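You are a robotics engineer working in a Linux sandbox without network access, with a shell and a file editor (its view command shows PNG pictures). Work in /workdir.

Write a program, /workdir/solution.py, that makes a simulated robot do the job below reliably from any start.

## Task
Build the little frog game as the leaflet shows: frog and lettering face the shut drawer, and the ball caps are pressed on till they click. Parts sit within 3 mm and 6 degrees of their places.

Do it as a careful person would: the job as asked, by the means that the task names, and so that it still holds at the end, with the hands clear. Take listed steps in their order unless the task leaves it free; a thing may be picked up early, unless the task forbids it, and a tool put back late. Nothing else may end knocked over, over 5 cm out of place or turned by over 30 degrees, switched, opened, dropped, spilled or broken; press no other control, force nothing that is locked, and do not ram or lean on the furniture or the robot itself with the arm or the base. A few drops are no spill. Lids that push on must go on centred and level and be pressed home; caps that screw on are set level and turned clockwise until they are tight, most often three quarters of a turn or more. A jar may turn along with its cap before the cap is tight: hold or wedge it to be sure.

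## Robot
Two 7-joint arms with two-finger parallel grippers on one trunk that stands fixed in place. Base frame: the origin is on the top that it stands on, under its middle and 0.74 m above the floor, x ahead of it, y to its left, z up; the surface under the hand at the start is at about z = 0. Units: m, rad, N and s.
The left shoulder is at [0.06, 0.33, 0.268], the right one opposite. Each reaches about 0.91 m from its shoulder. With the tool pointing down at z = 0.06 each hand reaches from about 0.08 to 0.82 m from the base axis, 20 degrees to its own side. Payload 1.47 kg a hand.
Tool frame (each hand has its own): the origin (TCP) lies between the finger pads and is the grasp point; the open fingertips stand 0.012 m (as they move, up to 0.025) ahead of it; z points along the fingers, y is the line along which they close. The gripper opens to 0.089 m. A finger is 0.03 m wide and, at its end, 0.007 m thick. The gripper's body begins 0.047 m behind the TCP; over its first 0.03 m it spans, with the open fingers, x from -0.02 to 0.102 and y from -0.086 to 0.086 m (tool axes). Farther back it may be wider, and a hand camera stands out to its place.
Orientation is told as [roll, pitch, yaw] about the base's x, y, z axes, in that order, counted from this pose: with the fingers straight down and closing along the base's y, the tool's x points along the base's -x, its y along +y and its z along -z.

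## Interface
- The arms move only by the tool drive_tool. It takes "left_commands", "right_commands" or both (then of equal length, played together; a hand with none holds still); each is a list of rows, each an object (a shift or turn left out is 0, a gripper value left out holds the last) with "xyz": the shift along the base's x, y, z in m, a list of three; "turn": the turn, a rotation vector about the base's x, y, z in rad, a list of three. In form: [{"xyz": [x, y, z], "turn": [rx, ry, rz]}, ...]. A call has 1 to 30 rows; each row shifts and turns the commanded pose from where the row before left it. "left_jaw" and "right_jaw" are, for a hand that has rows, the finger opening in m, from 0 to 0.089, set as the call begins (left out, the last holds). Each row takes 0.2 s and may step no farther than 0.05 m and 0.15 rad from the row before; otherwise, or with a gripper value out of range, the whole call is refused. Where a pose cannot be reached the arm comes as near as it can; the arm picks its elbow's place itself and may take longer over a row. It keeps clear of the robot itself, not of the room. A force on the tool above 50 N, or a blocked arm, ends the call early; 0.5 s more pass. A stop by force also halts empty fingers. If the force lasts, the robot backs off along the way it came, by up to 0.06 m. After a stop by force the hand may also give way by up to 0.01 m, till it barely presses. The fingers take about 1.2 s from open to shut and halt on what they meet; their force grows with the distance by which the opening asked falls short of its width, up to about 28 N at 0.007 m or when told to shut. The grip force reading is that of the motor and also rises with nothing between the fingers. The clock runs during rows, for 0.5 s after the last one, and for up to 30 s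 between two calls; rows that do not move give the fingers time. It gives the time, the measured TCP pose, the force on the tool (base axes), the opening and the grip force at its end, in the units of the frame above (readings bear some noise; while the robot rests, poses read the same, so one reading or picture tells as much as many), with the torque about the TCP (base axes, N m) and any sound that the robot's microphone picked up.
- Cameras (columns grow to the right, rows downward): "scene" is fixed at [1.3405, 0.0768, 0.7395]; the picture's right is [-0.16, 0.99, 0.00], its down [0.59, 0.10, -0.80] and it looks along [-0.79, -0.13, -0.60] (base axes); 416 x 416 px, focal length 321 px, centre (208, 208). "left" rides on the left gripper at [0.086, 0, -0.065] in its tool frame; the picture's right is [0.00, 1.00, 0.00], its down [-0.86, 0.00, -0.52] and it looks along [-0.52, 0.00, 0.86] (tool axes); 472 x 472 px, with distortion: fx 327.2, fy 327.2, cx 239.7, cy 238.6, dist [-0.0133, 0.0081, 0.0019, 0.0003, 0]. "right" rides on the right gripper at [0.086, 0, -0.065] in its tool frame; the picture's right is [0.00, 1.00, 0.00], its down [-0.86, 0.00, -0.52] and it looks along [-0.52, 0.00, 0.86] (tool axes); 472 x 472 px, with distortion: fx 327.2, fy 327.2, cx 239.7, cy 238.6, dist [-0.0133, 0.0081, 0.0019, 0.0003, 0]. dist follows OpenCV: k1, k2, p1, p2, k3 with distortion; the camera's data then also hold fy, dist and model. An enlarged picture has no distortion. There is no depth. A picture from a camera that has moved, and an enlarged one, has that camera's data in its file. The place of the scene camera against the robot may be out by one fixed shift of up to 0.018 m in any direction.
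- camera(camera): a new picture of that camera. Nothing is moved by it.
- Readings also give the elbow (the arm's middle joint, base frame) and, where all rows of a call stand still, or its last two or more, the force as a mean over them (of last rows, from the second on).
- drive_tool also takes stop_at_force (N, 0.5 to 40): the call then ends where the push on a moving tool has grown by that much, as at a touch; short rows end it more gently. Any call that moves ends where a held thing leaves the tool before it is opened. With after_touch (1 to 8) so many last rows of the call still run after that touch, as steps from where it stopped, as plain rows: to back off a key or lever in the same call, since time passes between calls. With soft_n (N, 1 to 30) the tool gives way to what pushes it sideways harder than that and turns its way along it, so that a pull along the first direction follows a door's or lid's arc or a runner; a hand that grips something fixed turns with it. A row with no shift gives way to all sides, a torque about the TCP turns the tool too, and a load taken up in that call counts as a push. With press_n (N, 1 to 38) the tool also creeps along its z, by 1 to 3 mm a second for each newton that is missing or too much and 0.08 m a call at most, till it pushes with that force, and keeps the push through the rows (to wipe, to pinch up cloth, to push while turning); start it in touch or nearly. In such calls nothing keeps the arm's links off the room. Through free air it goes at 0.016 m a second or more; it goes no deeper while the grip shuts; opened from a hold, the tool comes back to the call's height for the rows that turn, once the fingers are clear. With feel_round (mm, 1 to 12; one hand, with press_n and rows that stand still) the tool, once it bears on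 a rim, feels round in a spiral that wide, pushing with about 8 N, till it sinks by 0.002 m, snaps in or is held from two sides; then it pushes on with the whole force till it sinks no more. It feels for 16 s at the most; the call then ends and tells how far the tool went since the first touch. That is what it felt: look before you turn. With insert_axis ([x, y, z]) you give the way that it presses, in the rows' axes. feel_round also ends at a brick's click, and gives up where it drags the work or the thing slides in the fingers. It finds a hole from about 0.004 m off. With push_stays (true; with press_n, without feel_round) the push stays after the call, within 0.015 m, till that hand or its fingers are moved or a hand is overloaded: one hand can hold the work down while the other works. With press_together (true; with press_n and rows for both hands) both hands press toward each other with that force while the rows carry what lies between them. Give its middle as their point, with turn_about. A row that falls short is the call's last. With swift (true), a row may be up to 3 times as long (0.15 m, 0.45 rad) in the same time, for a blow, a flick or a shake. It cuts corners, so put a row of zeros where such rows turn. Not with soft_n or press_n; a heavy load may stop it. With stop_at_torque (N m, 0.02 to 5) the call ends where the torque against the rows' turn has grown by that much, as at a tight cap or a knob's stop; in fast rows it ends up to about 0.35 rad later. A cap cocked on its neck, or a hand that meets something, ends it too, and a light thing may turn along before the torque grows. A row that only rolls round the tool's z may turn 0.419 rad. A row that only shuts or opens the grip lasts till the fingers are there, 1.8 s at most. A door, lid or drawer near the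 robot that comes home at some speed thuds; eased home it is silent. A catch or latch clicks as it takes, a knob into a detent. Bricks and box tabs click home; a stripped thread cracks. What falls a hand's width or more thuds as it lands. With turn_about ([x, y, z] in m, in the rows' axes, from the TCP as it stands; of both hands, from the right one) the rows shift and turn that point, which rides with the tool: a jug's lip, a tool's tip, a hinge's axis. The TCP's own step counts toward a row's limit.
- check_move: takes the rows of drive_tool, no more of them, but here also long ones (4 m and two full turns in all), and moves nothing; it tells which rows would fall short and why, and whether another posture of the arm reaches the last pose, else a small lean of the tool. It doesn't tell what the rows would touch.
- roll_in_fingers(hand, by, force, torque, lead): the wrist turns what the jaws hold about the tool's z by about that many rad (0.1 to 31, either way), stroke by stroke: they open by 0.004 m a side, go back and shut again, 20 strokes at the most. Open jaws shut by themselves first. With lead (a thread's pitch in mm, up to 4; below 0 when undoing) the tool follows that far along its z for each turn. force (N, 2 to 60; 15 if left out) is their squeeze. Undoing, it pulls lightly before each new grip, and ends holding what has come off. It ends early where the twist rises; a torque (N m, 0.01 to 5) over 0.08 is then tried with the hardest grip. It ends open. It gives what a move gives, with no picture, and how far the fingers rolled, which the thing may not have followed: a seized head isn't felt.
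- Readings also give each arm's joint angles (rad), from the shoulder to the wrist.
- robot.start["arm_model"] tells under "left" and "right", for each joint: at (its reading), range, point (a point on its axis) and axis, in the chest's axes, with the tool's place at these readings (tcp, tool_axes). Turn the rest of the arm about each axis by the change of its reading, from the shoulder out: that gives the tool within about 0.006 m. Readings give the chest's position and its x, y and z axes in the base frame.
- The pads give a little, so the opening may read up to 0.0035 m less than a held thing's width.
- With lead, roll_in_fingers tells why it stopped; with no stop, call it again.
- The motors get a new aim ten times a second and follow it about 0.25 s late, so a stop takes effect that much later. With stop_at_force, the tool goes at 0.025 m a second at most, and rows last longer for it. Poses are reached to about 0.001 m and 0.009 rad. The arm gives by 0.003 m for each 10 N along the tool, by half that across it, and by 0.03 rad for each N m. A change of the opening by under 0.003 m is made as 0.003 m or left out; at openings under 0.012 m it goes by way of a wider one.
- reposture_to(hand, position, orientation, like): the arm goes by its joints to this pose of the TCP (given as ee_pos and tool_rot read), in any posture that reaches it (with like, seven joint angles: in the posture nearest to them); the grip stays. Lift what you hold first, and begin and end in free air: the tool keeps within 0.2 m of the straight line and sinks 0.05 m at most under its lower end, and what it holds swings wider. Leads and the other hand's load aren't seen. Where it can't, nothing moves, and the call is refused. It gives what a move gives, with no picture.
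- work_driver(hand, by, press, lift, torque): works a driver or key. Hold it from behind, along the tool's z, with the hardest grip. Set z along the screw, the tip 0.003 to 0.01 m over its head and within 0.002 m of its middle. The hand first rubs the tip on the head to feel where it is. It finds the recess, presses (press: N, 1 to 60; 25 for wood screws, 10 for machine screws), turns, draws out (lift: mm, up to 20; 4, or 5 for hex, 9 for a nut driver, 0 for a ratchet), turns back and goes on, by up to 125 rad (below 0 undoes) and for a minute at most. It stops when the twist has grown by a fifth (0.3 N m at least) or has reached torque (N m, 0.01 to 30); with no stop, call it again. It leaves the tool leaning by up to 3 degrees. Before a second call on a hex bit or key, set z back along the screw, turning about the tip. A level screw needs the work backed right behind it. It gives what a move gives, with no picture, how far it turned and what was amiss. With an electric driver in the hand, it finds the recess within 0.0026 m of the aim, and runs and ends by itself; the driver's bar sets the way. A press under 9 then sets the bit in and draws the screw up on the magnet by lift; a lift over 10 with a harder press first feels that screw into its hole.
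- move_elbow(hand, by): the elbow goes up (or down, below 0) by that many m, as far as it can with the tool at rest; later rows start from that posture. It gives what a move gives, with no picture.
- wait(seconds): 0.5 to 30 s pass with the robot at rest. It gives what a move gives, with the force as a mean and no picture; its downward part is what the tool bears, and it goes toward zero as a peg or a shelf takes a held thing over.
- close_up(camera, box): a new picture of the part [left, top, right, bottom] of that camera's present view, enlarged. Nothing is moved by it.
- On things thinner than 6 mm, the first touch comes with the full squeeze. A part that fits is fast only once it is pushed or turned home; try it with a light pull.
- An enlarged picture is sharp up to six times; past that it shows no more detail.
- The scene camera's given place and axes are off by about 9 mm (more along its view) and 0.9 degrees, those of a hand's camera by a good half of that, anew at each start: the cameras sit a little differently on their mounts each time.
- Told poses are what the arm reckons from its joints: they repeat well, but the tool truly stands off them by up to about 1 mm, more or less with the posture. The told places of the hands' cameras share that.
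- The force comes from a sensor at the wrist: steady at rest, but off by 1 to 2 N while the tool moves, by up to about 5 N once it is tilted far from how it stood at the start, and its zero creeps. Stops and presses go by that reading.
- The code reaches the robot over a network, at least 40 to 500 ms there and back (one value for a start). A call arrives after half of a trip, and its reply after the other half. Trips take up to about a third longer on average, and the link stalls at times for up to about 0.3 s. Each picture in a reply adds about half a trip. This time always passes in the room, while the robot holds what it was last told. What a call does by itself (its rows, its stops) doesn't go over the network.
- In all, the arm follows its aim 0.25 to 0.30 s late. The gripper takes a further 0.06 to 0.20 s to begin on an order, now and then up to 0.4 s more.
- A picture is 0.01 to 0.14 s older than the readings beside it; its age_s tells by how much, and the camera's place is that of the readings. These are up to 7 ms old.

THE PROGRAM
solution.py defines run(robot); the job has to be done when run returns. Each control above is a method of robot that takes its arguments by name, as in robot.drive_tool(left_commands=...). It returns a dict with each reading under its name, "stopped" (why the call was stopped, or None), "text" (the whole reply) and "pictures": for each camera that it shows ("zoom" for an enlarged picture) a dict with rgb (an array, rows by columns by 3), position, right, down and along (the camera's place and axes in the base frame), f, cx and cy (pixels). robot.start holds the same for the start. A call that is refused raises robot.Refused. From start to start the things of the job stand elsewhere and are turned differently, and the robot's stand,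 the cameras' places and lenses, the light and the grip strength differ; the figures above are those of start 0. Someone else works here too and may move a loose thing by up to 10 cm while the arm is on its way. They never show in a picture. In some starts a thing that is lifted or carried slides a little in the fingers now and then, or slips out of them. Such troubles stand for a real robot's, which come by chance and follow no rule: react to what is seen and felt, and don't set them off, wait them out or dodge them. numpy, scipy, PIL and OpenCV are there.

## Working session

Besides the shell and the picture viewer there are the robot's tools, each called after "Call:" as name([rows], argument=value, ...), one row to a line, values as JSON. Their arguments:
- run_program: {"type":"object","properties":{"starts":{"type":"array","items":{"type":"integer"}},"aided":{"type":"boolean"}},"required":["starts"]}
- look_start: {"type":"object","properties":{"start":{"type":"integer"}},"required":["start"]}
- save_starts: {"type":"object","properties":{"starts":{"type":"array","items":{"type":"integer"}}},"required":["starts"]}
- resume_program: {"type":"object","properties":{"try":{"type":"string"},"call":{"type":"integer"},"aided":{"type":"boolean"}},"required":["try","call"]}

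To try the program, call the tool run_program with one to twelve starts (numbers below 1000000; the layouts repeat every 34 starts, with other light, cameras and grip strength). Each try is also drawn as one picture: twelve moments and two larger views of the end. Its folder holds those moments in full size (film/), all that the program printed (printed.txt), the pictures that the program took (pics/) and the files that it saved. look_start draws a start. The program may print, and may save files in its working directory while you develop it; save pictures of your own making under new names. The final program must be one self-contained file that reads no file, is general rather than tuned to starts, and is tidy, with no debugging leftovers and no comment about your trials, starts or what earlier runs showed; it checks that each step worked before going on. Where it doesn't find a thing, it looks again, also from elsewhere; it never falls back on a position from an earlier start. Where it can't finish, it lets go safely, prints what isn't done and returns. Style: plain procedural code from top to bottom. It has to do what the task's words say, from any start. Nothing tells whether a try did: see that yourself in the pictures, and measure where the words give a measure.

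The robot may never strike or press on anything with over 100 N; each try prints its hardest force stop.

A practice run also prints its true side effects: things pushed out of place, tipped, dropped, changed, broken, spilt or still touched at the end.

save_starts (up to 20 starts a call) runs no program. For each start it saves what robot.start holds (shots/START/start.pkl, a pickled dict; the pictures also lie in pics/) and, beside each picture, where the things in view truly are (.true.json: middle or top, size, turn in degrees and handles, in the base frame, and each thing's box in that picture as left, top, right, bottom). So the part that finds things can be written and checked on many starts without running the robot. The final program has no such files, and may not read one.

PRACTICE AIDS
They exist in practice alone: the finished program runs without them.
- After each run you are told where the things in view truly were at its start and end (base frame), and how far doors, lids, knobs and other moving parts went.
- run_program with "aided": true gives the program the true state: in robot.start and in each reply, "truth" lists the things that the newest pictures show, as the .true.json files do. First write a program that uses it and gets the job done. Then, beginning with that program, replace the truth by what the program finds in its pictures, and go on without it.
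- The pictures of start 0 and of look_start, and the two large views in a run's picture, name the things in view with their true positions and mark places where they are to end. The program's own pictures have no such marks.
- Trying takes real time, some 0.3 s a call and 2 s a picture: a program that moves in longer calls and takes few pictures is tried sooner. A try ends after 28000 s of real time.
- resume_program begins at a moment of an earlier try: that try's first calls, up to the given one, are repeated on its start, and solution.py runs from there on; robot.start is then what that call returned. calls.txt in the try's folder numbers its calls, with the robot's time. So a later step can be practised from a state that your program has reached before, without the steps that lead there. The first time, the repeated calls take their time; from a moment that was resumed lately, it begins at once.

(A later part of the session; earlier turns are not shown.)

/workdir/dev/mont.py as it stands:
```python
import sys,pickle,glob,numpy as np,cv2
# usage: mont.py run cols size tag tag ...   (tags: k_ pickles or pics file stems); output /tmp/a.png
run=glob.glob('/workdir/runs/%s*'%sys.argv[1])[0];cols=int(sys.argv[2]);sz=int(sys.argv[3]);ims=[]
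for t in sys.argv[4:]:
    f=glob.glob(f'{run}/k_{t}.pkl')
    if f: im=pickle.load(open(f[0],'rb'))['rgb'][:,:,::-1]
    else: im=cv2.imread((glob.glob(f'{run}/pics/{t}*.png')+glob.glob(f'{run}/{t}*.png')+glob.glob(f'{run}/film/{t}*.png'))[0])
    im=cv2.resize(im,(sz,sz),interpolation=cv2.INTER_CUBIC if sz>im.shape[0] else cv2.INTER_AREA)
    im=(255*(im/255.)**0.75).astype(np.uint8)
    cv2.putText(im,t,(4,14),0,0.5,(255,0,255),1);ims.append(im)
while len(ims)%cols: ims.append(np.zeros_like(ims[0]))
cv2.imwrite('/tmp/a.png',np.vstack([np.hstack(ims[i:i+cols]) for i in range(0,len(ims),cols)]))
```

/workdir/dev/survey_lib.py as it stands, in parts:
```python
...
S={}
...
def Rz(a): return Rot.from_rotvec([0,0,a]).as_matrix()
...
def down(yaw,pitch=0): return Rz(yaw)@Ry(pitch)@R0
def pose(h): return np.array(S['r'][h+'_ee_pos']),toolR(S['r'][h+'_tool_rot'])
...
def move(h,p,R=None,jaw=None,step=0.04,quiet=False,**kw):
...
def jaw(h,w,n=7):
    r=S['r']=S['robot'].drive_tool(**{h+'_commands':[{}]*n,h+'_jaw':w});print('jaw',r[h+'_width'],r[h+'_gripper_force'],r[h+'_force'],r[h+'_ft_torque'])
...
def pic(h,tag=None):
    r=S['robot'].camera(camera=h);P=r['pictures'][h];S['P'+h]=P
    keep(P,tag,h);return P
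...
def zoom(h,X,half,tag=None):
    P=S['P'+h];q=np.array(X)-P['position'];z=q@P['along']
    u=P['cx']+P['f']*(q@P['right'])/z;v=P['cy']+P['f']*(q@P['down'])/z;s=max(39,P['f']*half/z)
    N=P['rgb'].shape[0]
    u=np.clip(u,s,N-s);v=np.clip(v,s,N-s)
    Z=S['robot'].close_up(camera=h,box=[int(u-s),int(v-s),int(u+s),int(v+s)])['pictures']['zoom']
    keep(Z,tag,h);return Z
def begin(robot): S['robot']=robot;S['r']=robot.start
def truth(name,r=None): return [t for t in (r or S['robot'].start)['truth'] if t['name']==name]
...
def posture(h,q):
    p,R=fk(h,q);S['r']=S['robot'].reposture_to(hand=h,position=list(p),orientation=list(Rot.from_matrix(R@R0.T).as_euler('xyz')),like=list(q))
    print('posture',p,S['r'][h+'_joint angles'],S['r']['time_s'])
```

```bash
cd /workdir; cat runs/015*/printed.txt | head -36| cut -c1-260; python3 dev/mont.py 015 3 520 h hz gz 05_ 07_ 11_; ls runs/015*/film
```

```text
l t 3.8 [0.3005 0.6514 0.4199] err [ 0.5  1.4 -0.1] rot 0.003 F [0.1, 0.1, -0.1] T [-0.01, 0.01, -0.02] w 0.0889 0.1 j7 -2.334  
r t 8.1 [0.3497 0.0005 0.2993] err [-0.3  0.5 -0.7] rot 0.005 F [-0.1, 0.0, 0.4] T [0.01, -0.02, 0.01] w 0.0889 0.2 j7 0.11  
posture [-0.3018  0.8271  0.5077] [-2.162, 0.347, -0.061, 0.904, 0.028, 1.497, -1.016] 11.8
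  [0, 0, 0] right hand would fall short: row 2, 3 (row 2: the arm would meet the other arm; short by 0.019 m and 0.0 rad; no clear posture rea
  [0.15, 0.15, 0] right hand would fall short: row 3 (row 3: the arm would meet the other arm; short by 0.137 m and 0.0 rad; another posture of the 
  [0.3, 0.3, 0] every row is in reach
posture [-0.4669  0.647   0.5077] [-2.552, 0.351, -0.07, 0.901, 0.026, 1.499, -1.009] 15.4
  [0, 0, 0] right hand would fall short: row 3 (row 3: the arm would meet the robot's body; short by 0.045 m and 0.0 rad; no clear posture rea
  [0.15, 0.15, 0] every row is in reach
  [0.3, 0.3, 0] every row is in reach
posture [-0.537   0.4771  0.5077] [-2.854, 0.349, -0.07, 0.902, 0.03, 1.501, -1.016] 18.3
  [0, 0, 0] right hand would fall short: row 3 (row 3: the arm would meet the other arm; short by 0.073 m and 0.0 rad; no clear posture reache
  [0.15, 0.15, 0] every row is in reach
  [0.3, 0.3, 0] every row is in reach
posture [-0.3367  0.5687  0.0225] [-2.599, 0.785, 0.002, 1.506, -0.007, 1.492, -0.988] 21.3
  [0, 0, 0] right hand would fall short: row 3 (row 3: the arm would meet the robot's body; short by 0.045 m and 0.0 rad; no clear posture rea
  [0.15, 0.15, 0] every row is in reach
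  [0.3, 0.3, 0] every row is in reach
game case [0.441, -0.035, 0.089] -149.0 0
game case [0.441, -0.035, 0.089] -149.0 0
jaw 0.0562 0.0 [-0.1, -0.4, 0.2] [0.07, -0.01, 0.0]
r t 36.8 [ 0.4421 -0.0357  0.0798] err [ 0.1  1.  -0.2] rot 0.002 F [-0.5, 0.1, 0.4] T [0.0, -0.06, 0.0] w 0.0562 0.1 j7 -3.074  
r t 38.3 [ 0.4424 -0.0357  0.0792] err [ 0.4  1.  11.2] rot 0.000 F [-0.4, 0.2, 0.8] T [0.0, -0.03, -0.01] w 0.0562 0.1 j7 -3.056 stopped in row 3 (right hand): the force on the tool changed by as much as was asked; the commanded pose now lies on the row's lin
r t 39.4 [ 0.4419 -0.0368  0.0792] err [-0.1 -0.1  0.7] rot 0.002 F [-0.6, 0.5, 2.4] T [-0.03, -0.06, -0.01] w 0.0562 0.0 j7 -3.056  
jaw 0.0499 25.3 [-1.5, -0.1, 6.3] [0.17, 0.01, 0.08]
[-3.4, -1.7, 9.1] [0.09, 0.07, 0.23] 0.0445 [ 0.1146  0.     60.3325] None
game case [0.44, -0.036, 0.089] -149.0 0
[0.1, 0.1, 0.9] [0.01, -0.03, -0.01] 0.0059 [ 0.6303 -0.2865 79.813 ] stopped in row 7 (right hand): the held thing left the tool; the commanded pose is now the measured one
game case [0.447, -0.037, 0.089] -150.0 0
[-0.7, 1.3, -0.5] [0.06, 0.01, -0.04] 0.0059 [ 0.2292  0.     80.0995] stopped in row 2 (right hand): the arm was blocked (upper arm on something outside); the commanded pose is now the measured one
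game case [0.447, -0.038, 0.089] -149.0 0
[-1.3, 2.3, -1.6] [0.12, 0.02, -0.03] 0.0059 [-0.2865  0.4011 80.5006] stopped in row 2 (right hand): the arm was blocked (upper arm on something outside); the commanded pose is now the measured one
game case [0.447, -0.038, 0.089] -149.0 0
r t 55.5 [ 0.4344 -0.0341  0.083 ] err [-29.7  -0.2   0.1] rot 0.006 F [-1.4, 3.1, -2.2] T [0.09, 0.06, -0.02] w 0.0059 24.9 j7 -3.058 stopped in row 2 (right hand): the arm was blocked (upper arm on something outside); the commanded pose is now the measured o
game case [0.447, -0.038, 0.089] -149.0 0
r t 57.4 [ 0.4348 -0.0345  0.0831] err [-29.3  -0.6  -9.8] rot 0.006 F [-2.1, 3.4, -2.1] T [0.02, 0.01, -0.02] w 0.0059 24.4 j7 -3.06 stopped in row 2 (right hand): the arm was blocked (upper arm on something outside); the commanded pose is now the measured on
00_0s.png
01_15s.png
02_21s.png
03_28s.png
04_37s.png
05_42s.png
06_50s.png
07_52s.png
08_56s.png
09_60s.png
10_63s.png
11_69s.png
```

View /tmp/a.png

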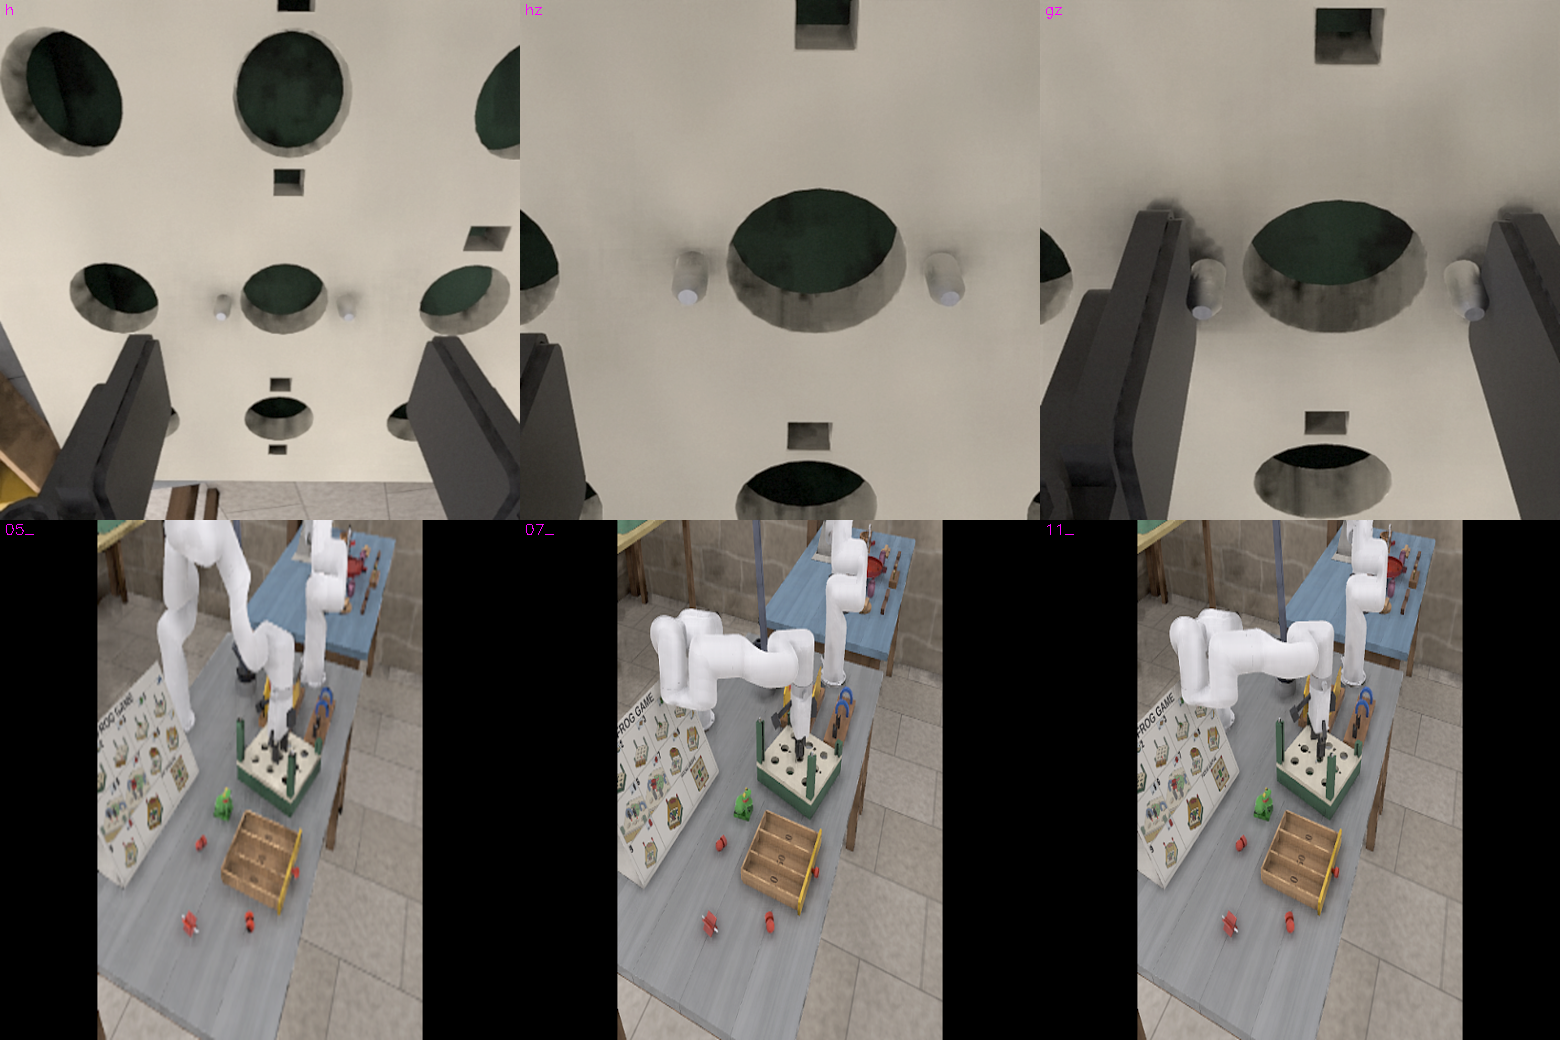

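```bash
cd /workdir
cat > dev/t.py <<'E'
def run(robot):
    begin(robot)
    LOG=[]
    def tr(name):
        r=robot.camera(camera='scene');t=truth(name,r)[0];print(name,t['centre'],t['yaw'],t['tilt']);return np.array(t['centre'])*[1,1,0],np.radians(t['yaw'])
    def lg():
        r=S['r'];LOG.append((r['right_ee_pos'],r['right_tool_rot'],r['right_joint angles'],r['right_elbow']));print('   q',r['right_joint angles'],r['right_elbow'])
    move('left',[0.3,0.65,0.42],down(1.5));lg()
    move('right',[.35,0,.3],down(np.radians(-135)),jaw=.03);lg()
    for q in([-2.2,.35,0,.9,0,1.5,-1],[-2.45,.35,0,.9,0,1.5,-1],[-2.65,.35,0,.9,0,1.5,-1]):
        try: posture('left',q)
        except Exception as e: print(e);continue
        for X in [(.194,.265,.065)]:
            for rv in([0,0,0],[.15,-.15,0],[-.15,.15,0],[.05,.05,0]):
                p,R=pose('right')
                t=robot.check_move(right_commands=[{'turn':rv},{'xyz':list(np.r_[X[:2],.2]-p)},{'xyz':[0,0,X[2]-.2]}])['text'];print(' ',rv,t[0:230])
    for p,y,pi in[([.2,.05,.3],-.8,0),([.65,-.2,.3],-2,0),([.7,-.4,.25],-3,.4),([.35,-.2,.3],2.5,-.5),([.5,-.1,.3],-1.5,.7),([.25,.25,.3],-2.3,0),([.5,.1,.3],-2.6,0)]:
        move('right',p,down(y,pi));lg()
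    for w in(0,.03,.056,.089):
        move('right',[.58,.06,.034],down(-2.6),jaw=w,quiet=True);jaw('right',w)
        move('right',[.58,.06,.008],down(-2.6),stop_at_force=3,step=.002)
    move('right',[.58,.06,.27])
    for k in range(4):
        c,a=tr('game case');P=c+Rz(a)@[0,.002,0];y=a
        move('right',P+[0,0,.27],down(y),jaw=.07,quiet=True)
        move('right',P+[0,0,.11],down(y),quiet=True)
        if np.linalg.norm(tr('game case')[0]-c)<.002:break
    lg()
    jaw('right',.058)
    move('right',P+[0,0,.087],down(y),stop_at_force=5)
    move('right',P+[0,0,.068],down(y),stop_at_force=3,step=.002)
    z=pose('right')[0][2]
    move('right',P+[0,0,z+.002],down(y))
    jaw('right',0)
    def turn(a,n=10):
        r=S['r']=robot.drive_tool(right_commands=[{'turn':[0,0,a/n]}]*n)
        print(r['right_force'],r['right_ft_torque'],r['right_width'],np.degrees(r['right_tool_rot']),r['stopped']);tr('game case')
    p,R=pose('right')
    move('right',p+[0,0,.004],step=.001);jaw('right',0);tr('game case')
    pic('right','l');zoom('right',pose('right')[0],.05,'lz')
    turn(-.5);turn(-.5);lg()
    move('right',p+[.02,0,.004],step=.005);tr('game case')
    move('right',p+[.02,0,0],step=.005);tr('game case')
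    turn(.2)
    jaw('right',.07);move('right',p+[.02,0,.1])
    c,a=tr('game case');P=c+Rz(a)@[-.034,.002,0];y=a+np.pi/2
    move('right',P+[0,0,.27],quiet=True)
    move('right',P+[0,0,.27],down(y),jaw=.061)
    move('right',P+[0,0,.1],down(y))
    move('right',P+[0,0,.065],down(y),stop_at_force=4,step=.004)
    pic('right','m');zoom('right',pose('right')[0],.06,'mz')
    move('right',P+[0,0,.27])
    pickle.dump(LOG,open('log.pkl','wb'))
E
cat dev/survey_lib.py dev/t.py > solution.py
```

```text
(no output)
```

Call:
run_program(starts=[15], aided=true)

```text
start 15: the program ran to its end; ended at 134 s after 71 calls; force stops 0; side effects: none; picture: runs/016_start15/film.png
truly, at the start (base frame, m): game case middle [0.441, -0.035, 0.089], turned -149.0 degrees; back board middle [0.138, 0.074, 0.07], turned 135.0 degrees; side board middle [0.173, 0.11, 0.053], turned 135.0 degrees; side board middle [0.209, 0.145, 0.053], turned 135.0 degrees; frog middle [0.49, -0.276, 0.033], turned 141.0 degrees; mill post middle [0.368, 0.163, 0.03], turned 135.0 degrees; bridge middle [0.283, 0.247, 0.033], turned -135.0 degrees; mill post middle [0.332, 0.198, 0.03], turned 135.0 degrees; bridge middle [0.23, 0.301, 0.033], turned -135.0 degrees; mill wheel middle [0.756, -0.472, 0.015], turned 31.0 degrees; score drawer middle [0.692, -0.205, 0.019], turned 135.0 degrees; ball cap middle [0.821, -0.311, 0.013], turned -13.0 degrees; ball cap middle [0.567, -0.385, 0.013], turned -67.0 degrees; leaflet middle [0.376, -0.54, 0.133], turned 131.0 degrees
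truly, at the end (base frame, m): game case middle [0.437, -0.046, 0.089], turned -156.0 degrees; back board middle [0.138, 0.074, 0.07], turned 135.0 degrees; side board middle [0.173, 0.11, 0.053], turned 135.0 degrees; side board middle [0.209, 0.145, 0.053], turned 135.0 degrees; frog middle [0.49, -0.276, 0.033], turned 141.0 degrees; mill post middle [0.368, 0.163, 0.03], turned 135.0 degrees; bridge middle [0.283, 0.247, 0.033], turned -135.0 degrees; mill post middle [0.332, 0.198, 0.03], turned 135.0 degrees; bridge middle [0.23, 0.301, 0.033], turned -135.0 degrees; mill wheel middle [0.756, -0.472, 0.015], turned 31.0 degrees; score drawer middle [0.692, -0.205, 0.019], turned 135.0 degrees; ball cap middle [0.821, -0.311, 0.013], turned -13.0 degrees; ball cap middle [0.567, -0.385, 0.013], turned -67.0 degrees
475 stopped in row 6 (right hand): the force on the tool changed by as much as was asked; the commanded pose now lies on the row's line, as far along as the tool got 
r t 89.3 [ 0.4415 -0.0365  0.0813] err [-0.5  0.2  0.1] rot 0.007 F [-0.3, -0.5, 0.3] T [0.08, -0.05, 0.0] w 0.0581 0.0 j7 -0.473  
jaw 0.0499 24.4 [0.6, -2.4, 0.3] [-0.01, -0.09, 0.13]
r t 94.2 [ 0.4407 -0.0369  0.0814] err [-2.1  0.6 -3.9] rot 0.003 F [0.0, -1.3, -8.5] T [0.06, -0.06, 0.05] w 0.0499 24.5 j7 -0.469  
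jaw 0.0499 24.4 [-0.5, -0.1, -10.5] [0.11, 0.02, -0.03]
game case [0.441, -0.034, 0.089] -149.0 0
[0.3, 2.6, -1.3] [0.04, -0.07, -0.05] 0.0468 [  -0.573    0.    -178.018] None
game case [0.442, -0.033, 0.089] -157.0 0
[-1.5, 1.4, -0.3] [0.05, -0.09, -0.03] 0.0059 [ -0.8021  -0.1146 153.3808] stopped in row 10 (right hand): the held thing left the tool; the commanded pose is now the measured one
game case [0.437, -0.044, 0.089] -156.0 0
   q [1.873, 0.853, -1.374, 2.103, 0.998, 1.087, 0.449] [0.0409, -0.0971, 0.4529]
r t 108.4 [ 0.4578 -0.0366  0.0859] err [-5.   0.9  0.6] rot 0.004 F [-0.3, -0.3, 0.2] T [0.05, -0.04, 0.0] w 0.0 20.8 j7 0.433 stopped in row 4 (right hand): the held thing left the tool; the commanded pose is now the measured one 
game case [0.438, -0.044, 0.089] -156.0 0
r t 110.4 [ 0.4627 -0.0371  0.0821] err [-0.1  0.4  0.8] rot 0.000 F [-1.6, -0.7, 2.0] T [0.04, -0.11, -0.01] w 0.0 20.5 j7 0.428  
game case [0.438, -0.044, 0.089] -156.0 0
[-1.1, 0.1, 3.5] [-0.01, -0.01, -0.01] 0.0 [ -0.7448   0.1146 164.7827] None
game case [0.438, -0.044, 0.089] -156.0 0
jaw 0.0698 0.0 [-0.4, 1.7, 1.0] [0.04, 0.01, -0.04]
r t 119.4 [ 0.4623 -0.0383  0.1812] err [-0.5 -0.8 -0.1] rot 0.001 F [-0.6, -0.3, 0.0] T [0.04, -0.09, 0.0] w 0.0694 0.0 j7 0.326  
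game case [0.437, -0.046, 0.089] -156.0 0
r t 125.9 [ 0.4697 -0.0343  0.2693] err [ 0.8 -0.3 -0.7] rot 0.009 F [-0.2, -0.5, 0.1] T [0.06, -0.05, 0.0] w 0.0605 0.1 j7 -1.555  
r t 127.9 [ 0.469  -0.0338  0.0999] err [ 0.1  0.2 -0.1] rot 0.005 F [-0.5, 0.1, 0.5] T [-0.01, -0.07, 0.0] w 0.0605 0.0 j7 -1.74  
r t 130.3 [ 0.4683 -0.0326  0.0786] err [-0.6  1.4 13.6] rot 0.002 F [-1.0, -0.5, 0.7] T [0.06, -0.09, 0.01] w 0.0605 0.1 j7 -1.763 stopped in row 8 (right hand): the force on the tool changed by as much as was asked; the commanded pose now lies on the row's line, as far along as the tool got 
r t 133.7 [ 0.4689 -0.0357  0.2699] err [ 0.  -1.7 -0.1] rot 0.001 F [-0.2, -0.4, -0.1] T [0.06, -0.03, -0.01] w 0.0605 0.0 j7 -1.538
```

```bash
cd /workdir; cat runs/016*/printed.txt | cut -c1-250; python3 dev/mont.py 016 3 520 lz m mz
```

```text
l t 3.8 [0.3005 0.6514 0.4199] err [ 0.5  1.4 -0.1] rot 0.003 F [0.1, 0.1, -0.1] T [-0.01, 0.01, -0.02] w 0.0889 0.1 j7 -2.334  
   q [1.335, -0.894, -0.935, 2.239, -0.681, 1.546, -2.491] [0.0521, -0.5428, 0.476]
r t 8.1 [0.3497 0.0006 0.2994] err [-0.3  0.6 -0.6] rot 0.005 F [-0.2, 0.2, 0.5] T [-0.03, -0.03, 0.01] w 0.03 0.2 j7 0.101  
   q [1.196, -0.138, -0.321, 1.977, -0.047, 1.3, 0.101] [0.0791, -0.328, 0.5651]
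posture [-0.3018  0.8271  0.5077] [-2.155, 0.346, -0.07, 0.908, 0.03, 1.496, -1.011] 11.8
  [0, 0, 0] every row is in reach
  [0.15, -0.15, 0] every row is in reach
  [-0.15, 0.15, 0] every row is in reach
  [0.05, 0.05, 0] every row is in reach
posture [-0.4136  0.7221  0.5077] [-2.419, 0.347, -0.051, 0.908, 0.024, 1.496, -1.007] 15.0
  [0, 0, 0] every row is in reach
  [0.15, -0.15, 0] every row is in reach
  [-0.15, 0.15, 0] every row is in reach
  [0.05, 0.05, 0] every row is in reach
posture [-0.482   0.6202  0.5077] [-2.609, 0.344, -0.063, 0.911, 0.026, 1.494, -1.011] 18.2
  [0, 0, 0] every row is in reach
  [0.15, -0.15, 0] every row is in reach
  [-0.15, 0.15, 0] every row is in reach
  [0.05, 0.05, 0] every row is in reach
r t 23.2 [0.1994 0.0496 0.3006] err [-0.6 -0.4  0.6] rot 0.007 F [-0.5, -0.2, 0.3] T [0.02, -0.07, -0.01] w 0.03 0.0 j7 -1.059  
   q [1.506, -0.265, -0.255, 2.098, -0.066, 1.297, -1.059] [0.0711, -0.3579, 0.5639]
r t 26.7 [ 0.6511 -0.1989  0.3006] err [1.1 1.1 0.6] rot 0.011 F [0.3, 0.0, 0.0] T [0.02, 0.03, 0.0] w 0.03 0.1 j7 -1.143  
   q [0.703, 0.586, -0.771, 1.173, 0.403, 1.534, -1.143] [0.231, -0.2329, 0.4911]
r t 30.0 [ 0.699  -0.4013  0.2498] err [-1.  -1.3 -0.2] rot 0.007 F [-0.1, -0.1, 0.1] T [0.02, -0.02, 0.01] w 0.03 0.1 j7 -0.698  
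   q [0.672, 0.499, -0.99, 1.679, 0.707, 0.883, -0.698] [0.2169, -0.2612, 0.5119]
r t 33.4 [ 0.3496 -0.1994  0.2998] err [-0.4  0.6 -0.2] rot 0.005 F [0.4, 0.1, 0.0] T [0.0, 0.06, 0.03] w 0.03 0.0 j7 0.384  
   q [2.079, 0.571, -2.199, 2.094, 0.639, 1.89, 0.384] [0.0329, -0.1939, 0.5312]
r t 39.4 [ 0.5003 -0.1001  0.3003] err [ 0.3 -0.1  0.3] rot 0.002 F [0.3, -0.2, 0.0] T [0.02, 0.02, 0.02] w 0.03 0.1 j7 -1.777  
   q [2.548, 0.063, -2.37, 2.021, 0.805, 1.211, -1.777] [0.0961, -0.31, 0.5631]
r t 42.5 [0.2487 0.2501 0.3   ] err [-1.3  0.1  0. ] rot 0.005 F [-0.3, 0.0, 0.7] T [0.02, -0.05, 0.0] w 0.03 0.1 j7 0.054  
   q [1.911, 0.808, -1.239, 1.11, 0.754, 1.67, 0.054] [0.0319, -0.103, 0.4581]
r t 45.9 [0.4998 0.1011 0.3007] err [-0.2  1.1  0.7] rot 0.007 F [0.1, -0.4, 0.0] T [0.07, 0.0, -0.01] w 0.03 0.1 j7 -0.131  
   q [1.401, 0.827, -1.239, 1.07, 0.782, 1.688, -0.131] [0.147, -0.1139, 0.454]
jaw 0.0 19.5 [-0.3, -0.4, 0.3] [0.07, -0.05, 0.0]
r t 54.1 [0.5798 0.0593 0.0239] err [-0.2 -0.7 15.9] rot 0.004 F [-0.4, -0.2, 0.4] T [0.03, -0.04, 0.0] w 0.0 19.7 j7 -0.368 stopped in row 8 (right hand): the force on the tool changed by as much as was asked; the commanded pose now lies on the row'
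jaw 0.03 0.0 [0.0, -0.2, 0.0] [0.04, -0.01, 0.0]
r t 59.9 [0.5801 0.06   0.0245] err [ 0.1  0.  16.5] rot 0.007 F [-0.5, 0.0, 0.8] T [-0.04, -0.02, 0.0] w 0.03 0.0 j7 -0.372 stopped in row 7 (right hand): the force on the tool changed by as much as was asked; the commanded pose now lies on the row'
jaw 0.0562 0.1 [-0.3, -0.1, 0.1] [0.02, -0.05, 0.0]
r t 66.5 [0.5804 0.0599 0.0214] err [ 0.4 -0.1 13.4] rot 0.003 F [-0.3, -0.5, 0.7] T [0.05, 0.0, 0.02] w 0.0562 0.0 j7 -0.361 stopped in row 9 (right hand): the force on the tool changed by as much as was asked; the commanded pose now lies on the row
jaw 0.0889 0.0 [-0.3, -0.4, 0.2] [0.06, -0.05, 0.0]
r t 74.1 [0.5795 0.0608 0.0113] err [-0.5  0.8  3.3] rot 0.008 F [-0.5, -0.1, 0.7] T [0.02, -0.04, 0.0] w 0.0889 0.3 j7 -0.367 stopped in row 13 (right hand): the force on the tool changed by as much as was asked; the commanded pose now lies on the r
r t 76.4 [0.5801 0.0588 0.2699] err [ 0.1 -1.2 -0.1] rot 0.002 F [-0.4, -0.6, -0.3] T [0.08, -0.08, 0.01] w 0.0889 0.2 j7 -0.209  
game case [0.441, -0.035, 0.089] -149.0 0
game case [0.441, -0.035, 0.089] -149.0 0
   q [1.869, 0.682, -1.346, 2.105, 0.796, 1.028, -0.443] [0.0522, -0.13, 0.4879]
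jaw 0.0581 0.1 [-0.4, 0.0, 0.0] [0.0, -0.06, -0.01]
r t 86.0 [ 0.4421 -0.037   0.0864] err [ 0.1 -0.3 -0.6] rot 0.004 F [-0.3, 0.2, 0.1] T [-0.03, -0.05, 0.01] w 0.0581 0.1 j7 -0.466  
r t 88.1 [ 0.4424 -0.0369  0.0792] err [ 0.4 -0.2 11.2] rot 0.004 F [-0.3, -0.5, 0.9] T [0.07, -0.03, 0.02] w 0.0581 0.0 j7 -0.475 stopped in row 6 (right hand): the force on the tool changed by as much as was asked; the commanded pose now lies on th
r t 89.3 [ 0.4415 -0.0365  0.0813] err [-0.5  0.2  0.1] rot 0.007 F [-0.3, -0.5, 0.3] T [0.08, -0.05, 0.0] w 0.0581 0.0 j7 -0.473  
jaw 0.0499 24.4 [0.6, -2.4, 0.3] [-0.01, -0.09, 0.13]
r t 94.2 [ 0.4407 -0.0369  0.0814] err [-2.1  0.6 -3.9] rot 0.003 F [0.0, -1.3, -8.5] T [0.06, -0.06, 0.05] w 0.0499 24.5 j7 -0.469  
jaw 0.0499 24.4 [-0.5, -0.1, -10.5] [0.11, 0.02, -0.03]
game case [0.441, -0.034, 0.089] -149.0 0
[0.3, 2.6, -1.3] [0.04, -0.07, -0.05] 0.0468 [  -0.573    0.    -178.018] None
game case [0.442, -0.033, 0.089] -157.0 0
[-1.5, 1.4, -0.3] [0.05, -0.09, -0.03] 0.0059 [ -0.8021  -0.1146 153.3808] stopped in row 10 (right hand): the held thing left the tool; the commanded pose is now the measured one
game case [0.437, -0.044, 0.089] -156.0 0
   q [1.873, 0.853, -1.374, 2.103, 0.998, 1.087, 0.449] [0.0409, -0.0971, 0.4529]
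r t 108.4 [ 0.4578 -0.0366  0.0859] err [-5.   0.9  0.6] rot 0.004 F [-0.3, -0.3, 0.2] T [0.05, -0.04, 0.0] w 0.0 20.8 j7 0.433 stopped in row 4 (right hand): the held thing left the tool; the commanded pose is now the measured one 
game case [0.438, -0.044, 0.089] -156.0 0
r t 110.4 [ 0.4627 -0.0371  0.0821] err [-0.1  0.4  0.8] rot 0.000 F [-1.6, -0.7, 2.0] T [0.04, -0.11, -0.01] w 0.0 20.5 j7 0.428  
game case [0.438, -0.044, 0.089] -156.0 0
[-1.1, 0.1, 3.5] [-0.01, -0.01, -0.01] 0.0 [ -0.7448   0.1146 164.7827] None
game case [0.438, -0.044, 0.089] -156.0 0
jaw 0.0698 0.0 [-0.4, 1.7, 1.0] [0.04, 0.01, -0.04]
r t 119.4 [ 0.4623 -0.0383  0.1812] err [-0.5 -0.8 -0.1] rot 0.001 F [-0.6, -0.3, 0.0] T [0.04, -0.09, 0.0] w 0.0694 0.0 j7 0.326  
game case [0.437, -0.046, 0.089] -156.0 0
r t 125.9 [ 0.4697 -0.0343  0.2693] err [ 0.8 -0.3 -0.7] rot 0.009 F [-0.2, -0.5, 0.1] T [0.06, -0.05, 0.0] w 0.0605 0.1 j7 -1.555  
r t 127.9 [ 0.469  -0.0338  0.0999] err [ 0.1  0.2 -0.1] rot 0.005 F [-0.5, 0.1, 0.5] T [-0.01, -0.07, 0.0] w 0.0605 0.0 j7 -1.74  
r t 130.3 [ 0.4683 -0.0326  0.0786] err [-0.6  1.4 13.6] rot 0.002 F [-1.0, -0.5, 0.7] T [0.06, -0.09, 0.01] w 0.0605 0.1 j7 -1.763 stopped in row 8 (right hand): the force on the tool changed by as much as was asked; the commanded pose now lies on t
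r t 133.7 [ 0.4689 -0.0357  0.2699] err [ 0.  -1.7 -0.1] rot 0.001 F [-0.2, -0.4, -0.1] T [0.06, -0.03, -0.01] w 0.0605 0.0 j7 -1.538  
```

```bash
cd /workdir
cat > dev/t.py <<'E'
def run(robot):
    begin(robot)
    def tr(name):
        r=robot.camera(camera='scene');t=truth(name,r)[0];print(name,t['centre'],t['yaw'],t['tilt']);return np.array(t['centre'])*[1,1,0],np.radians(t['yaw'])
    move('left',[0.3,0.65,0.42],down(1.5))
    posture('left',[-2.3,.35,0,.9,0,1.5,-1])
    for k in range(3):
        c,a=tr('game case');P=c+Rz(a)@[.109,.099,0];y=a
        move('right',P+[0,0,.3],down(y),jaw=.05,quiet=True)
        move('right',P+[0,0,.215],down(y),quiet=True)
        if np.linalg.norm(tr('game case')[0]-c)<.002:break
    move('right',P+[0,0,.155],down(y),stop_at_force=10);jaw('right',0)
    if S['r']['right_width']<.015: return
    st={'c':c.copy(),'a':a}
    def walk(dc,da,n,amp,per):
        rows=[];arm=np.array([.109,.099,0]);prev=st['c']+Rz(st['a'])@arm;pa=st['a']
        for i in range(1,n*per+1):
            f=i/(n*per);ph=i/per
            tri=2/np.pi*np.arcsin(np.sin(ph*np.pi/2))
            aa=st['a']+da*f;q=st['c']+np.array(dc)*f+Rz(aa)@arm*(1+tri*amp/.147)
            rows.append({'xyz':list(q-prev),'turn':[0,0,aa-pa]});prev=q;pa=aa
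        st['c']+=dc;st['a']+=da
        r=S['r']=robot.drive_tool(right_commands=rows)
        print('walk',n,amp,per,r['time_s'],r['right_force'],r['right_ft_torque'],r['right_width'],r['stopped'],'want',st['c'],np.degrees(st['a']));tr('game case')
    walk([-.0,.02,0],0,12,.008,2)
    walk([0,0,0],-.2,12,.008,2)
    walk([0,0,0],-.2,24,.005,1)
    walk([0,0,0],-.4,24,.008,1)
    walk([0,0,0],-.5,28,.008,1)
    walk([0,0,0],-.4,12,.012,2)
    print(S['r']['right_joint angles'])
    p,R=pose('right')
    jaw('right',.05);move('right',p+[0,0,.15])
E
cat dev/survey_lib.py dev/t.py > solution.py
```

```text
(no output)
```

Call:
run_program(starts=[15], aided=true)

```text
start 15: the program ran to its end; ended at 60 s after 22 calls; force stops 2, the hardest at 57 N; side effects: none; picture: runs/017_start15/film.png
truly, at the start (base frame, m): game case middle [0.441, -0.035, 0.089], turned -149.0 degrees; back board middle [0.138, 0.074, 0.07], turned 135.0 degrees; side board middle [0.173, 0.11, 0.053], turned 135.0 degrees; side board middle [0.209, 0.145, 0.053], turned 135.0 degrees; frog middle [0.49, -0.276, 0.033], turned 141.0 degrees; mill post middle [0.368, 0.163, 0.03], turned 135.0 degrees; bridge middle [0.283, 0.247, 0.033], turned -135.0 degrees; mill post middle [0.332, 0.198, 0.03], turned 135.0 degrees; bridge middle [0.23, 0.301, 0.033], turned -135.0 degrees; mill wheel middle [0.756, -0.472, 0.015], turned 31.0 degrees; score drawer middle [0.692, -0.205, 0.019], turned 135.0 degrees; ball cap middle [0.821, -0.311, 0.013], turned -13.0 degrees; ball cap middle [0.567, -0.385, 0.013], turned -67.0 degrees; leaflet middle [0.376, -0.54, 0.133], turned 131.0 degrees
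truly, at the end (base frame, m): game case middle [0.396, -0.029, 0.089], turned 153.0 degrees; back board middle [0.138, 0.074, 0.07], turned 135.0 degrees; side board middle [0.173, 0.11, 0.053], turned 135.0 degrees; side board middle [0.209, 0.145, 0.053], turned 135.0 degrees; frog middle [0.49, -0.276, 0.033], turned 141.0 degrees; mill post middle [0.368, 0.163, 0.03], turned 135.0 degrees; bridge middle [0.283, 0.247, 0.033], turned -135.0 degrees; mill post middle [0.332, 0.198, 0.03], turned 135.0 degrees; bridge middle [0.23, 0.301, 0.033], turned -135.0 degrees; mill wheel middle [0.756, -0.472, 0.015], turned 31.0 degrees; score drawer middle [0.692, -0.205, 0.019], turned 135.0 degrees; ball cap middle [0.821, -0.311, 0.013], turned -13.0 degrees; ball cap middle [0.567, -0.385, 0.013], turned -67.0 degrees
l t 3.8 [0.3005 0.6514 0.4199] err [ 0.5  1.4 -0.1] rot 0.003 F [0.1, 0.1, -0.1] T [-0.01, 0.01, -0.02] w 0.0889 0.1 j7 -2.334  
posture [-0.3497  0.7885  0.5077] [-2.278, 0.353, -0.038, 0.895, 0.017, 1.501, -1.007] 7.7
game case [0.441, -0.035, 0.089] -149.0 0
game case [0.441, -0.035, 0.089] -149.0 0
r t 18.6 [ 0.3985 -0.1761  0.155 ] err [-0.1 -0.1  0. ] rot 0.002 F [-0.2, 0.0, 0.5] T [0.02, -0.03, 0.01] w 0.0499 0.0 j7 0.012  
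jaw 0.0218 24.8 [0.1, -1.4, 0.3] [0.05, -0.12, -0.09]
walk 12 0.008 2 27.5 [0.9, 1.6, 0.2] [0.05, -0.13, -0.21] 0.0218 None want [ 0.441 -0.015  0.   ] -149.0
game case [0.438, -0.016, 0.089] -149.0 0
walk 12 0.008 2 33.9 [0.7, 3.3, 0.2] [0.23, -0.08, 0.35] 0.0218 None want [ 0.441 -0.015  0.   ] -160.45915590261646
game case [0.435, -0.013, 0.089] -159.0 0
walk 24 0.005 1 40.2 [2.2, -6.8, 0.1] [-0.11, -0.11, -0.17] 0.0218 None want [ 0.441 -0.015  0.   ] -171.91831180523295
game case [0.439, -0.018, 0.089] -173.0 0
walk 24 0.008 1 46.6 [-6.4, -18.0, 5.7] [-0.37, 0.13, 0.49] 0.0222 None want [ 0.441 -0.015  0.   ] -194.83662361046586
game case [0.426, -0.012, 0.089] 168.0 0
walk 28 0.008 1 50.4 [-3.0, -1.6, 0.5] [-0.03, 0.04, 0.35] 0.0222 stopped in row 12 (right hand): the force on the tool passed its limit at 56 N (the readings are from after the stop); the commanded pose is now the measured one want [ 0.441 -0.015  0.   ] -223.48451336700703
game case [0.412, -0.02, 0.096] 158.0 4
walk 12 0.012 2 54.2 [-3.9, -3.3, 0.1] [-0.11, 0.04, 0.29] 0.0226 stopped in row 12 (right hand): the force on the tool passed its limit at 57 N (the readings are from after the stop); the commanded pose is now the measured one want [ 0.441 -0.015  0.   ] -246.40282517223994
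game case [0.402, -0.02, 0.099] 153.0 6
[0.951, -0.223, -0.068, 2.489, -0.002, 1.0, 1.445]
jaw 0.0503 2.0 [-2.4, -5.2, -2.1] [0.15, -0.09, 0.09]
r t 59.8 [ 0.2787 -0.0602  0.3058] err [2.5 2.9 4.6] rot 0.012 F [-0.4, 0.0, -0.2] T [0.0, -0.07, 0.01] w 0.0495 0.1 j7 1.456
```

```bash
cd /workdir; cat runs/017*/printed.txt | cut -c1-250; cat dev/deckfit.py
```

```text
l t 3.8 [0.3005 0.6514 0.4199] err [ 0.5  1.4 -0.1] rot 0.003 F [0.1, 0.1, -0.1] T [-0.01, 0.01, -0.02] w 0.0889 0.1 j7 -2.334  
posture [-0.3497  0.7885  0.5077] [-2.278, 0.353, -0.038, 0.895, 0.017, 1.501, -1.007] 7.7
game case [0.441, -0.035, 0.089] -149.0 0
game case [0.441, -0.035, 0.089] -149.0 0
r t 18.6 [ 0.3985 -0.1761  0.155 ] err [-0.1 -0.1  0. ] rot 0.002 F [-0.2, 0.0, 0.5] T [0.02, -0.03, 0.01] w 0.0499 0.0 j7 0.012  
jaw 0.0218 24.8 [0.1, -1.4, 0.3] [0.05, -0.12, -0.09]
walk 12 0.008 2 27.5 [0.9, 1.6, 0.2] [0.05, -0.13, -0.21] 0.0218 None want [ 0.441 -0.015  0.   ] -149.0
game case [0.438, -0.016, 0.089] -149.0 0
walk 12 0.008 2 33.9 [0.7, 3.3, 0.2] [0.23, -0.08, 0.35] 0.0218 None want [ 0.441 -0.015  0.   ] -160.45915590261646
game case [0.435, -0.013, 0.089] -159.0 0
walk 24 0.005 1 40.2 [2.2, -6.8, 0.1] [-0.11, -0.11, -0.17] 0.0218 None want [ 0.441 -0.015  0.   ] -171.91831180523295
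game case [0.439, -0.018, 0.089] -173.0 0
walk 24 0.008 1 46.6 [-6.4, -18.0, 5.7] [-0.37, 0.13, 0.49] 0.0222 None want [ 0.441 -0.015  0.   ] -194.83662361046586
game case [0.426, -0.012, 0.089] 168.0 0
walk 28 0.008 1 50.4 [-3.0, -1.6, 0.5] [-0.03, 0.04, 0.35] 0.0222 stopped in row 12 (right hand): the force on the tool passed its limit at 56 N (the readings are from after the stop); the commanded pose is now the measured one want [ 0.441 -0.015  0
game case [0.412, -0.02, 0.096] 158.0 4
walk 12 0.012 2 54.2 [-3.9, -3.3, 0.1] [-0.11, 0.04, 0.29] 0.0226 stopped in row 12 (right hand): the force on the tool passed its limit at 57 N (the readings are from after the stop); the commanded pose is now the measured one want [ 0.441 -0.015  0
game case [0.402, -0.02, 0.099] 153.0 6
[0.951, -0.223, -0.068, 2.489, -0.002, 1.0, 1.445]
jaw 0.0503 2.0 [-2.4, -5.2, -2.1] [0.15, -0.09, 0.09]
r t 59.8 [ 0.2787 -0.0602  0.3058] err [2.5 2.9 4.6] rot 0.012 F [-0.4, 0.0, -0.2] T [0.0, -0.07, 0.01] w 0.0495 0.1 j7 1.456  
from vis import *
tags=['c0z','c1z','c2z','c3z','c4z','c5z','c6z']+['c%d_%d'%(a,b) for a in(0,2,3,4) for b in (4,5,6)]
V=[load('007',t) for t in tags];grp=[int(t[1]) for t in tags]
# shape: sx, yfront, ymid, yback, r, bridge dx, bw, bh, post dx, pw, ph, W/2, D/2
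sh=np.array([.068,-.064,0,.064,.016,.0235,.0043,.0045,.026,.0045,.0065,.12,.11])
def model(s):
    X=[];N=[]
    a=np.linspace(0,2*np.pi,40,endpoint=False);n=np.c_[np.cos(a),np.sin(a)]
    for x in(-s[0],0,s[0]):
        for y in s[1:4]: X.append([x,y]+n*s[4]);N.append(n)
    def rect(c,w,h,sg=1,k=4,f=.6):
        t=np.linspace(-f,f,k)
        for e in(-1,1):
            X.append(np.c_[c[0]+e*w+0*t,c[1]+h*t]);N.append(np.tile([sg*e,0],(k,1)))
            X.append(np.c_[c[0]+w*t,c[1]+e*h+0*t]);N.append(np.tile([0,sg*e],(k,1)))
    for e in(-1,1):
        for g in(-1,1): rect([e*s[0]+g*s[5],s[2]],s[6],s[7])
        rect([e*s[8],s[1]],s[9],s[10])
    rect([0,0],s[11],s[12],-1,25,.75)
    X=np.vstack(X);N=np.vstack(N);return np.c_[X,0*X[:,0]],np.c_[N,0*X[:,0]]
def W(c,X): return X@Rz(c[3]).T+c[:3]
c=np.array([.416,-.094,.057,np.radians(38)]);d=np.zeros(6);dd=np.zeros((7,6));pp=np.zeros(2)
for it,(rng,near,mode) in enumerate([(.009,1,0),(.005,1,0),(.003,1,1),(.0015,1,1),(.001,0,1),(.0006,0,1),(.0006,0,2),(.0005,0,2)]):
    X,N=model(sh);obs=[]
    for P,g in zip(V,grp):
        if it<2 and P['f']>1500: obs.append(None);continue
        D=d+dd[g];Xw=W(c,X);Nw=N@Rz(c[3]).T;C,p=camRp(P,D)
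        t=np.linspace(-rng,rng,41);uv=proj(P,(Xw[:,None]+Nw[:,None]*t[None,:,None]).reshape(-1,3),D)+pp
        G=gaussian_filter(P['rgb'].astype(float).mean(2),0.7)
        I=map_coordinates(G,[uv[:,1],uv[:,0]],order=3,cval=np.nan,prefilter=False).reshape(len(X),-1)
        gr=np.gradient(I,axis=1);ok=np.isfinite(gr).all(1);gr=np.nan_to_num(gr)
        k=gr.argmax(1);ok&=(k>0)&(k<40)&(np.nan_to_num(I[:,-1]-I[:,0])>15);k=k.clip(1,39);i=np.arange(len(X))
        a,b,e=gr[i,k-1],gr[i,k],gr[i,k+1];tt=t[k]+(t[1]-t[0])*.5*(a-e)/np.minimum(a-2*b+e,-1e-9)
        v=p-Xw;sl=(v*Nw).sum(1)/v[:,2]
        ok&=(sl>-0.01)|((sl<-0.15)&(not near))
        if it<2: ok[360:-100]=False
        obs.append((i[ok],proj(P,Xw+Nw*tt[:,None],D)[ok]))
    def res(x,split=False):
        c_,d_=x[:4],x[4:10];s_=sh.copy();dd_=dd
        if mode>=1: s_[:13]=x[10:23]
        if mode==2: dd_=x[23:].reshape(7,6)
        X,N=model(s_);out=[]
        for P,g,o in zip(V,grp,obs):
            if o is None: continue
            p,r=ray(dict(P,dist=None),o[1],d_+dd_[g]);Q=p+r*((c_[2]-p[2])/r[:,2])[:,None]
            out.append((((Q-c_[:3])@Rz(c_[3])-X[o[0]])*N[o[0]]).sum(1)*1000)
        if split: return out
        out.append(d_/np.array([.01]*3+[.02]*3)*.1);out.append([(c_[2]-.055)*1e5])
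        if mode>=1: out.append((s_[11:13]-[.12,.11])*1e4)
        if mode==2: out.append((dd_/np.array([.0005]*3+[.001]*3)).ravel()*.1)
        return np.concatenate(out)
    x=np.r_[c,d,sh if mode else [],dd.ravel() if mode==2 else []]
    x=least_squares(res,x,loss='soft_l1',f_scale=rng*100,x_scale=1e-3,max_nfev=15).x
    c,d=x[:4],x[4:10]
    if mode: sh=x[10:23]
    if mode==2: dd=x[23:].reshape(7,6)
    print(it,c,d*1000,np.round([np.median(abs(o)) for o in res(x,True)],2)[:9])
print(sh*1000);print(dd*1000)
pickle.dump((c,d,dd),open('/tmp/c007.pkl','wb'))
```

```bash
cd /workdir
python3 dev/mont.py 008 4 420 dT dF dS fT fA fB cT cA cB wT wA wB; ls runs/009*/ runs/012*/ runs/007*/| grep k_ | tr '\n' ' '
```

```text
k_c0.pkl k_c0_0.pkl k_c0_1.pkl k_c0_2.pkl k_c0_3.pkl k_c0_4.pkl k_c0_5.pkl k_c0_6.pkl k_c0z.pkl k_c1.pkl k_c1z.pkl k_c2.pkl k_c2_0.pkl k_c2_1.pkl k_c2_2.pkl k_c2_3.pkl k_c2_4.pkl k_c2_5.pkl k_c2_6.pkl k_c2z.pkl k_c3.pkl k_c3_0.pkl k_c3_1.pkl k_c3_2.pkl k_c3_3.pkl k_c3_4.pkl k_c3_5.pkl k_c3_6.pkl k_c3z.pkl k_c4.pkl k_c4_0.pkl k_c4_1.pkl k_c4_2.pkl k_c4_3.pkl k_c4_4.pkl k_c4_5.pkl k_c4_6.pkl k_c4z.pkl k_c5.pkl k_c5z.pkl k_c6.pkl k_c6z.pkl k_f.pkl k_f0.pkl k_f1.pkl k_f2.pkl k_f3.pkl k_f4.pkl k_fz.pkl k_pA.pkl k_pA0.pkl k_pAw.pkl k_pB.pkl k_pBw.pkl k_pT.pkl k_pT0.pkl k_pTw.pkl k_pg.pkl k_ph.pkl k_ph0.pkl k_ph1.pkl k_sA.pkl k_sA0.pkl k_sA1.pkl k_sAw.pkl k_B180.pkl k_B90.pkl k_Bg.pkl k_Bh.pkl k_K180.pkl k_K90.pkl k_Kc180.pkl k_Kc90.pkl k_Kg.pkl k_Kh.pkl k_g180_12.pkl k_g90_12.pkl k_g90_45.pkl k_g90_89.pkl k_h180_12.pkl k_h90_12.pkl k_h90_45.pkl k_h90_89.pkl k_own12.pkl k_own45.pkl k_own89.pkl 
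```

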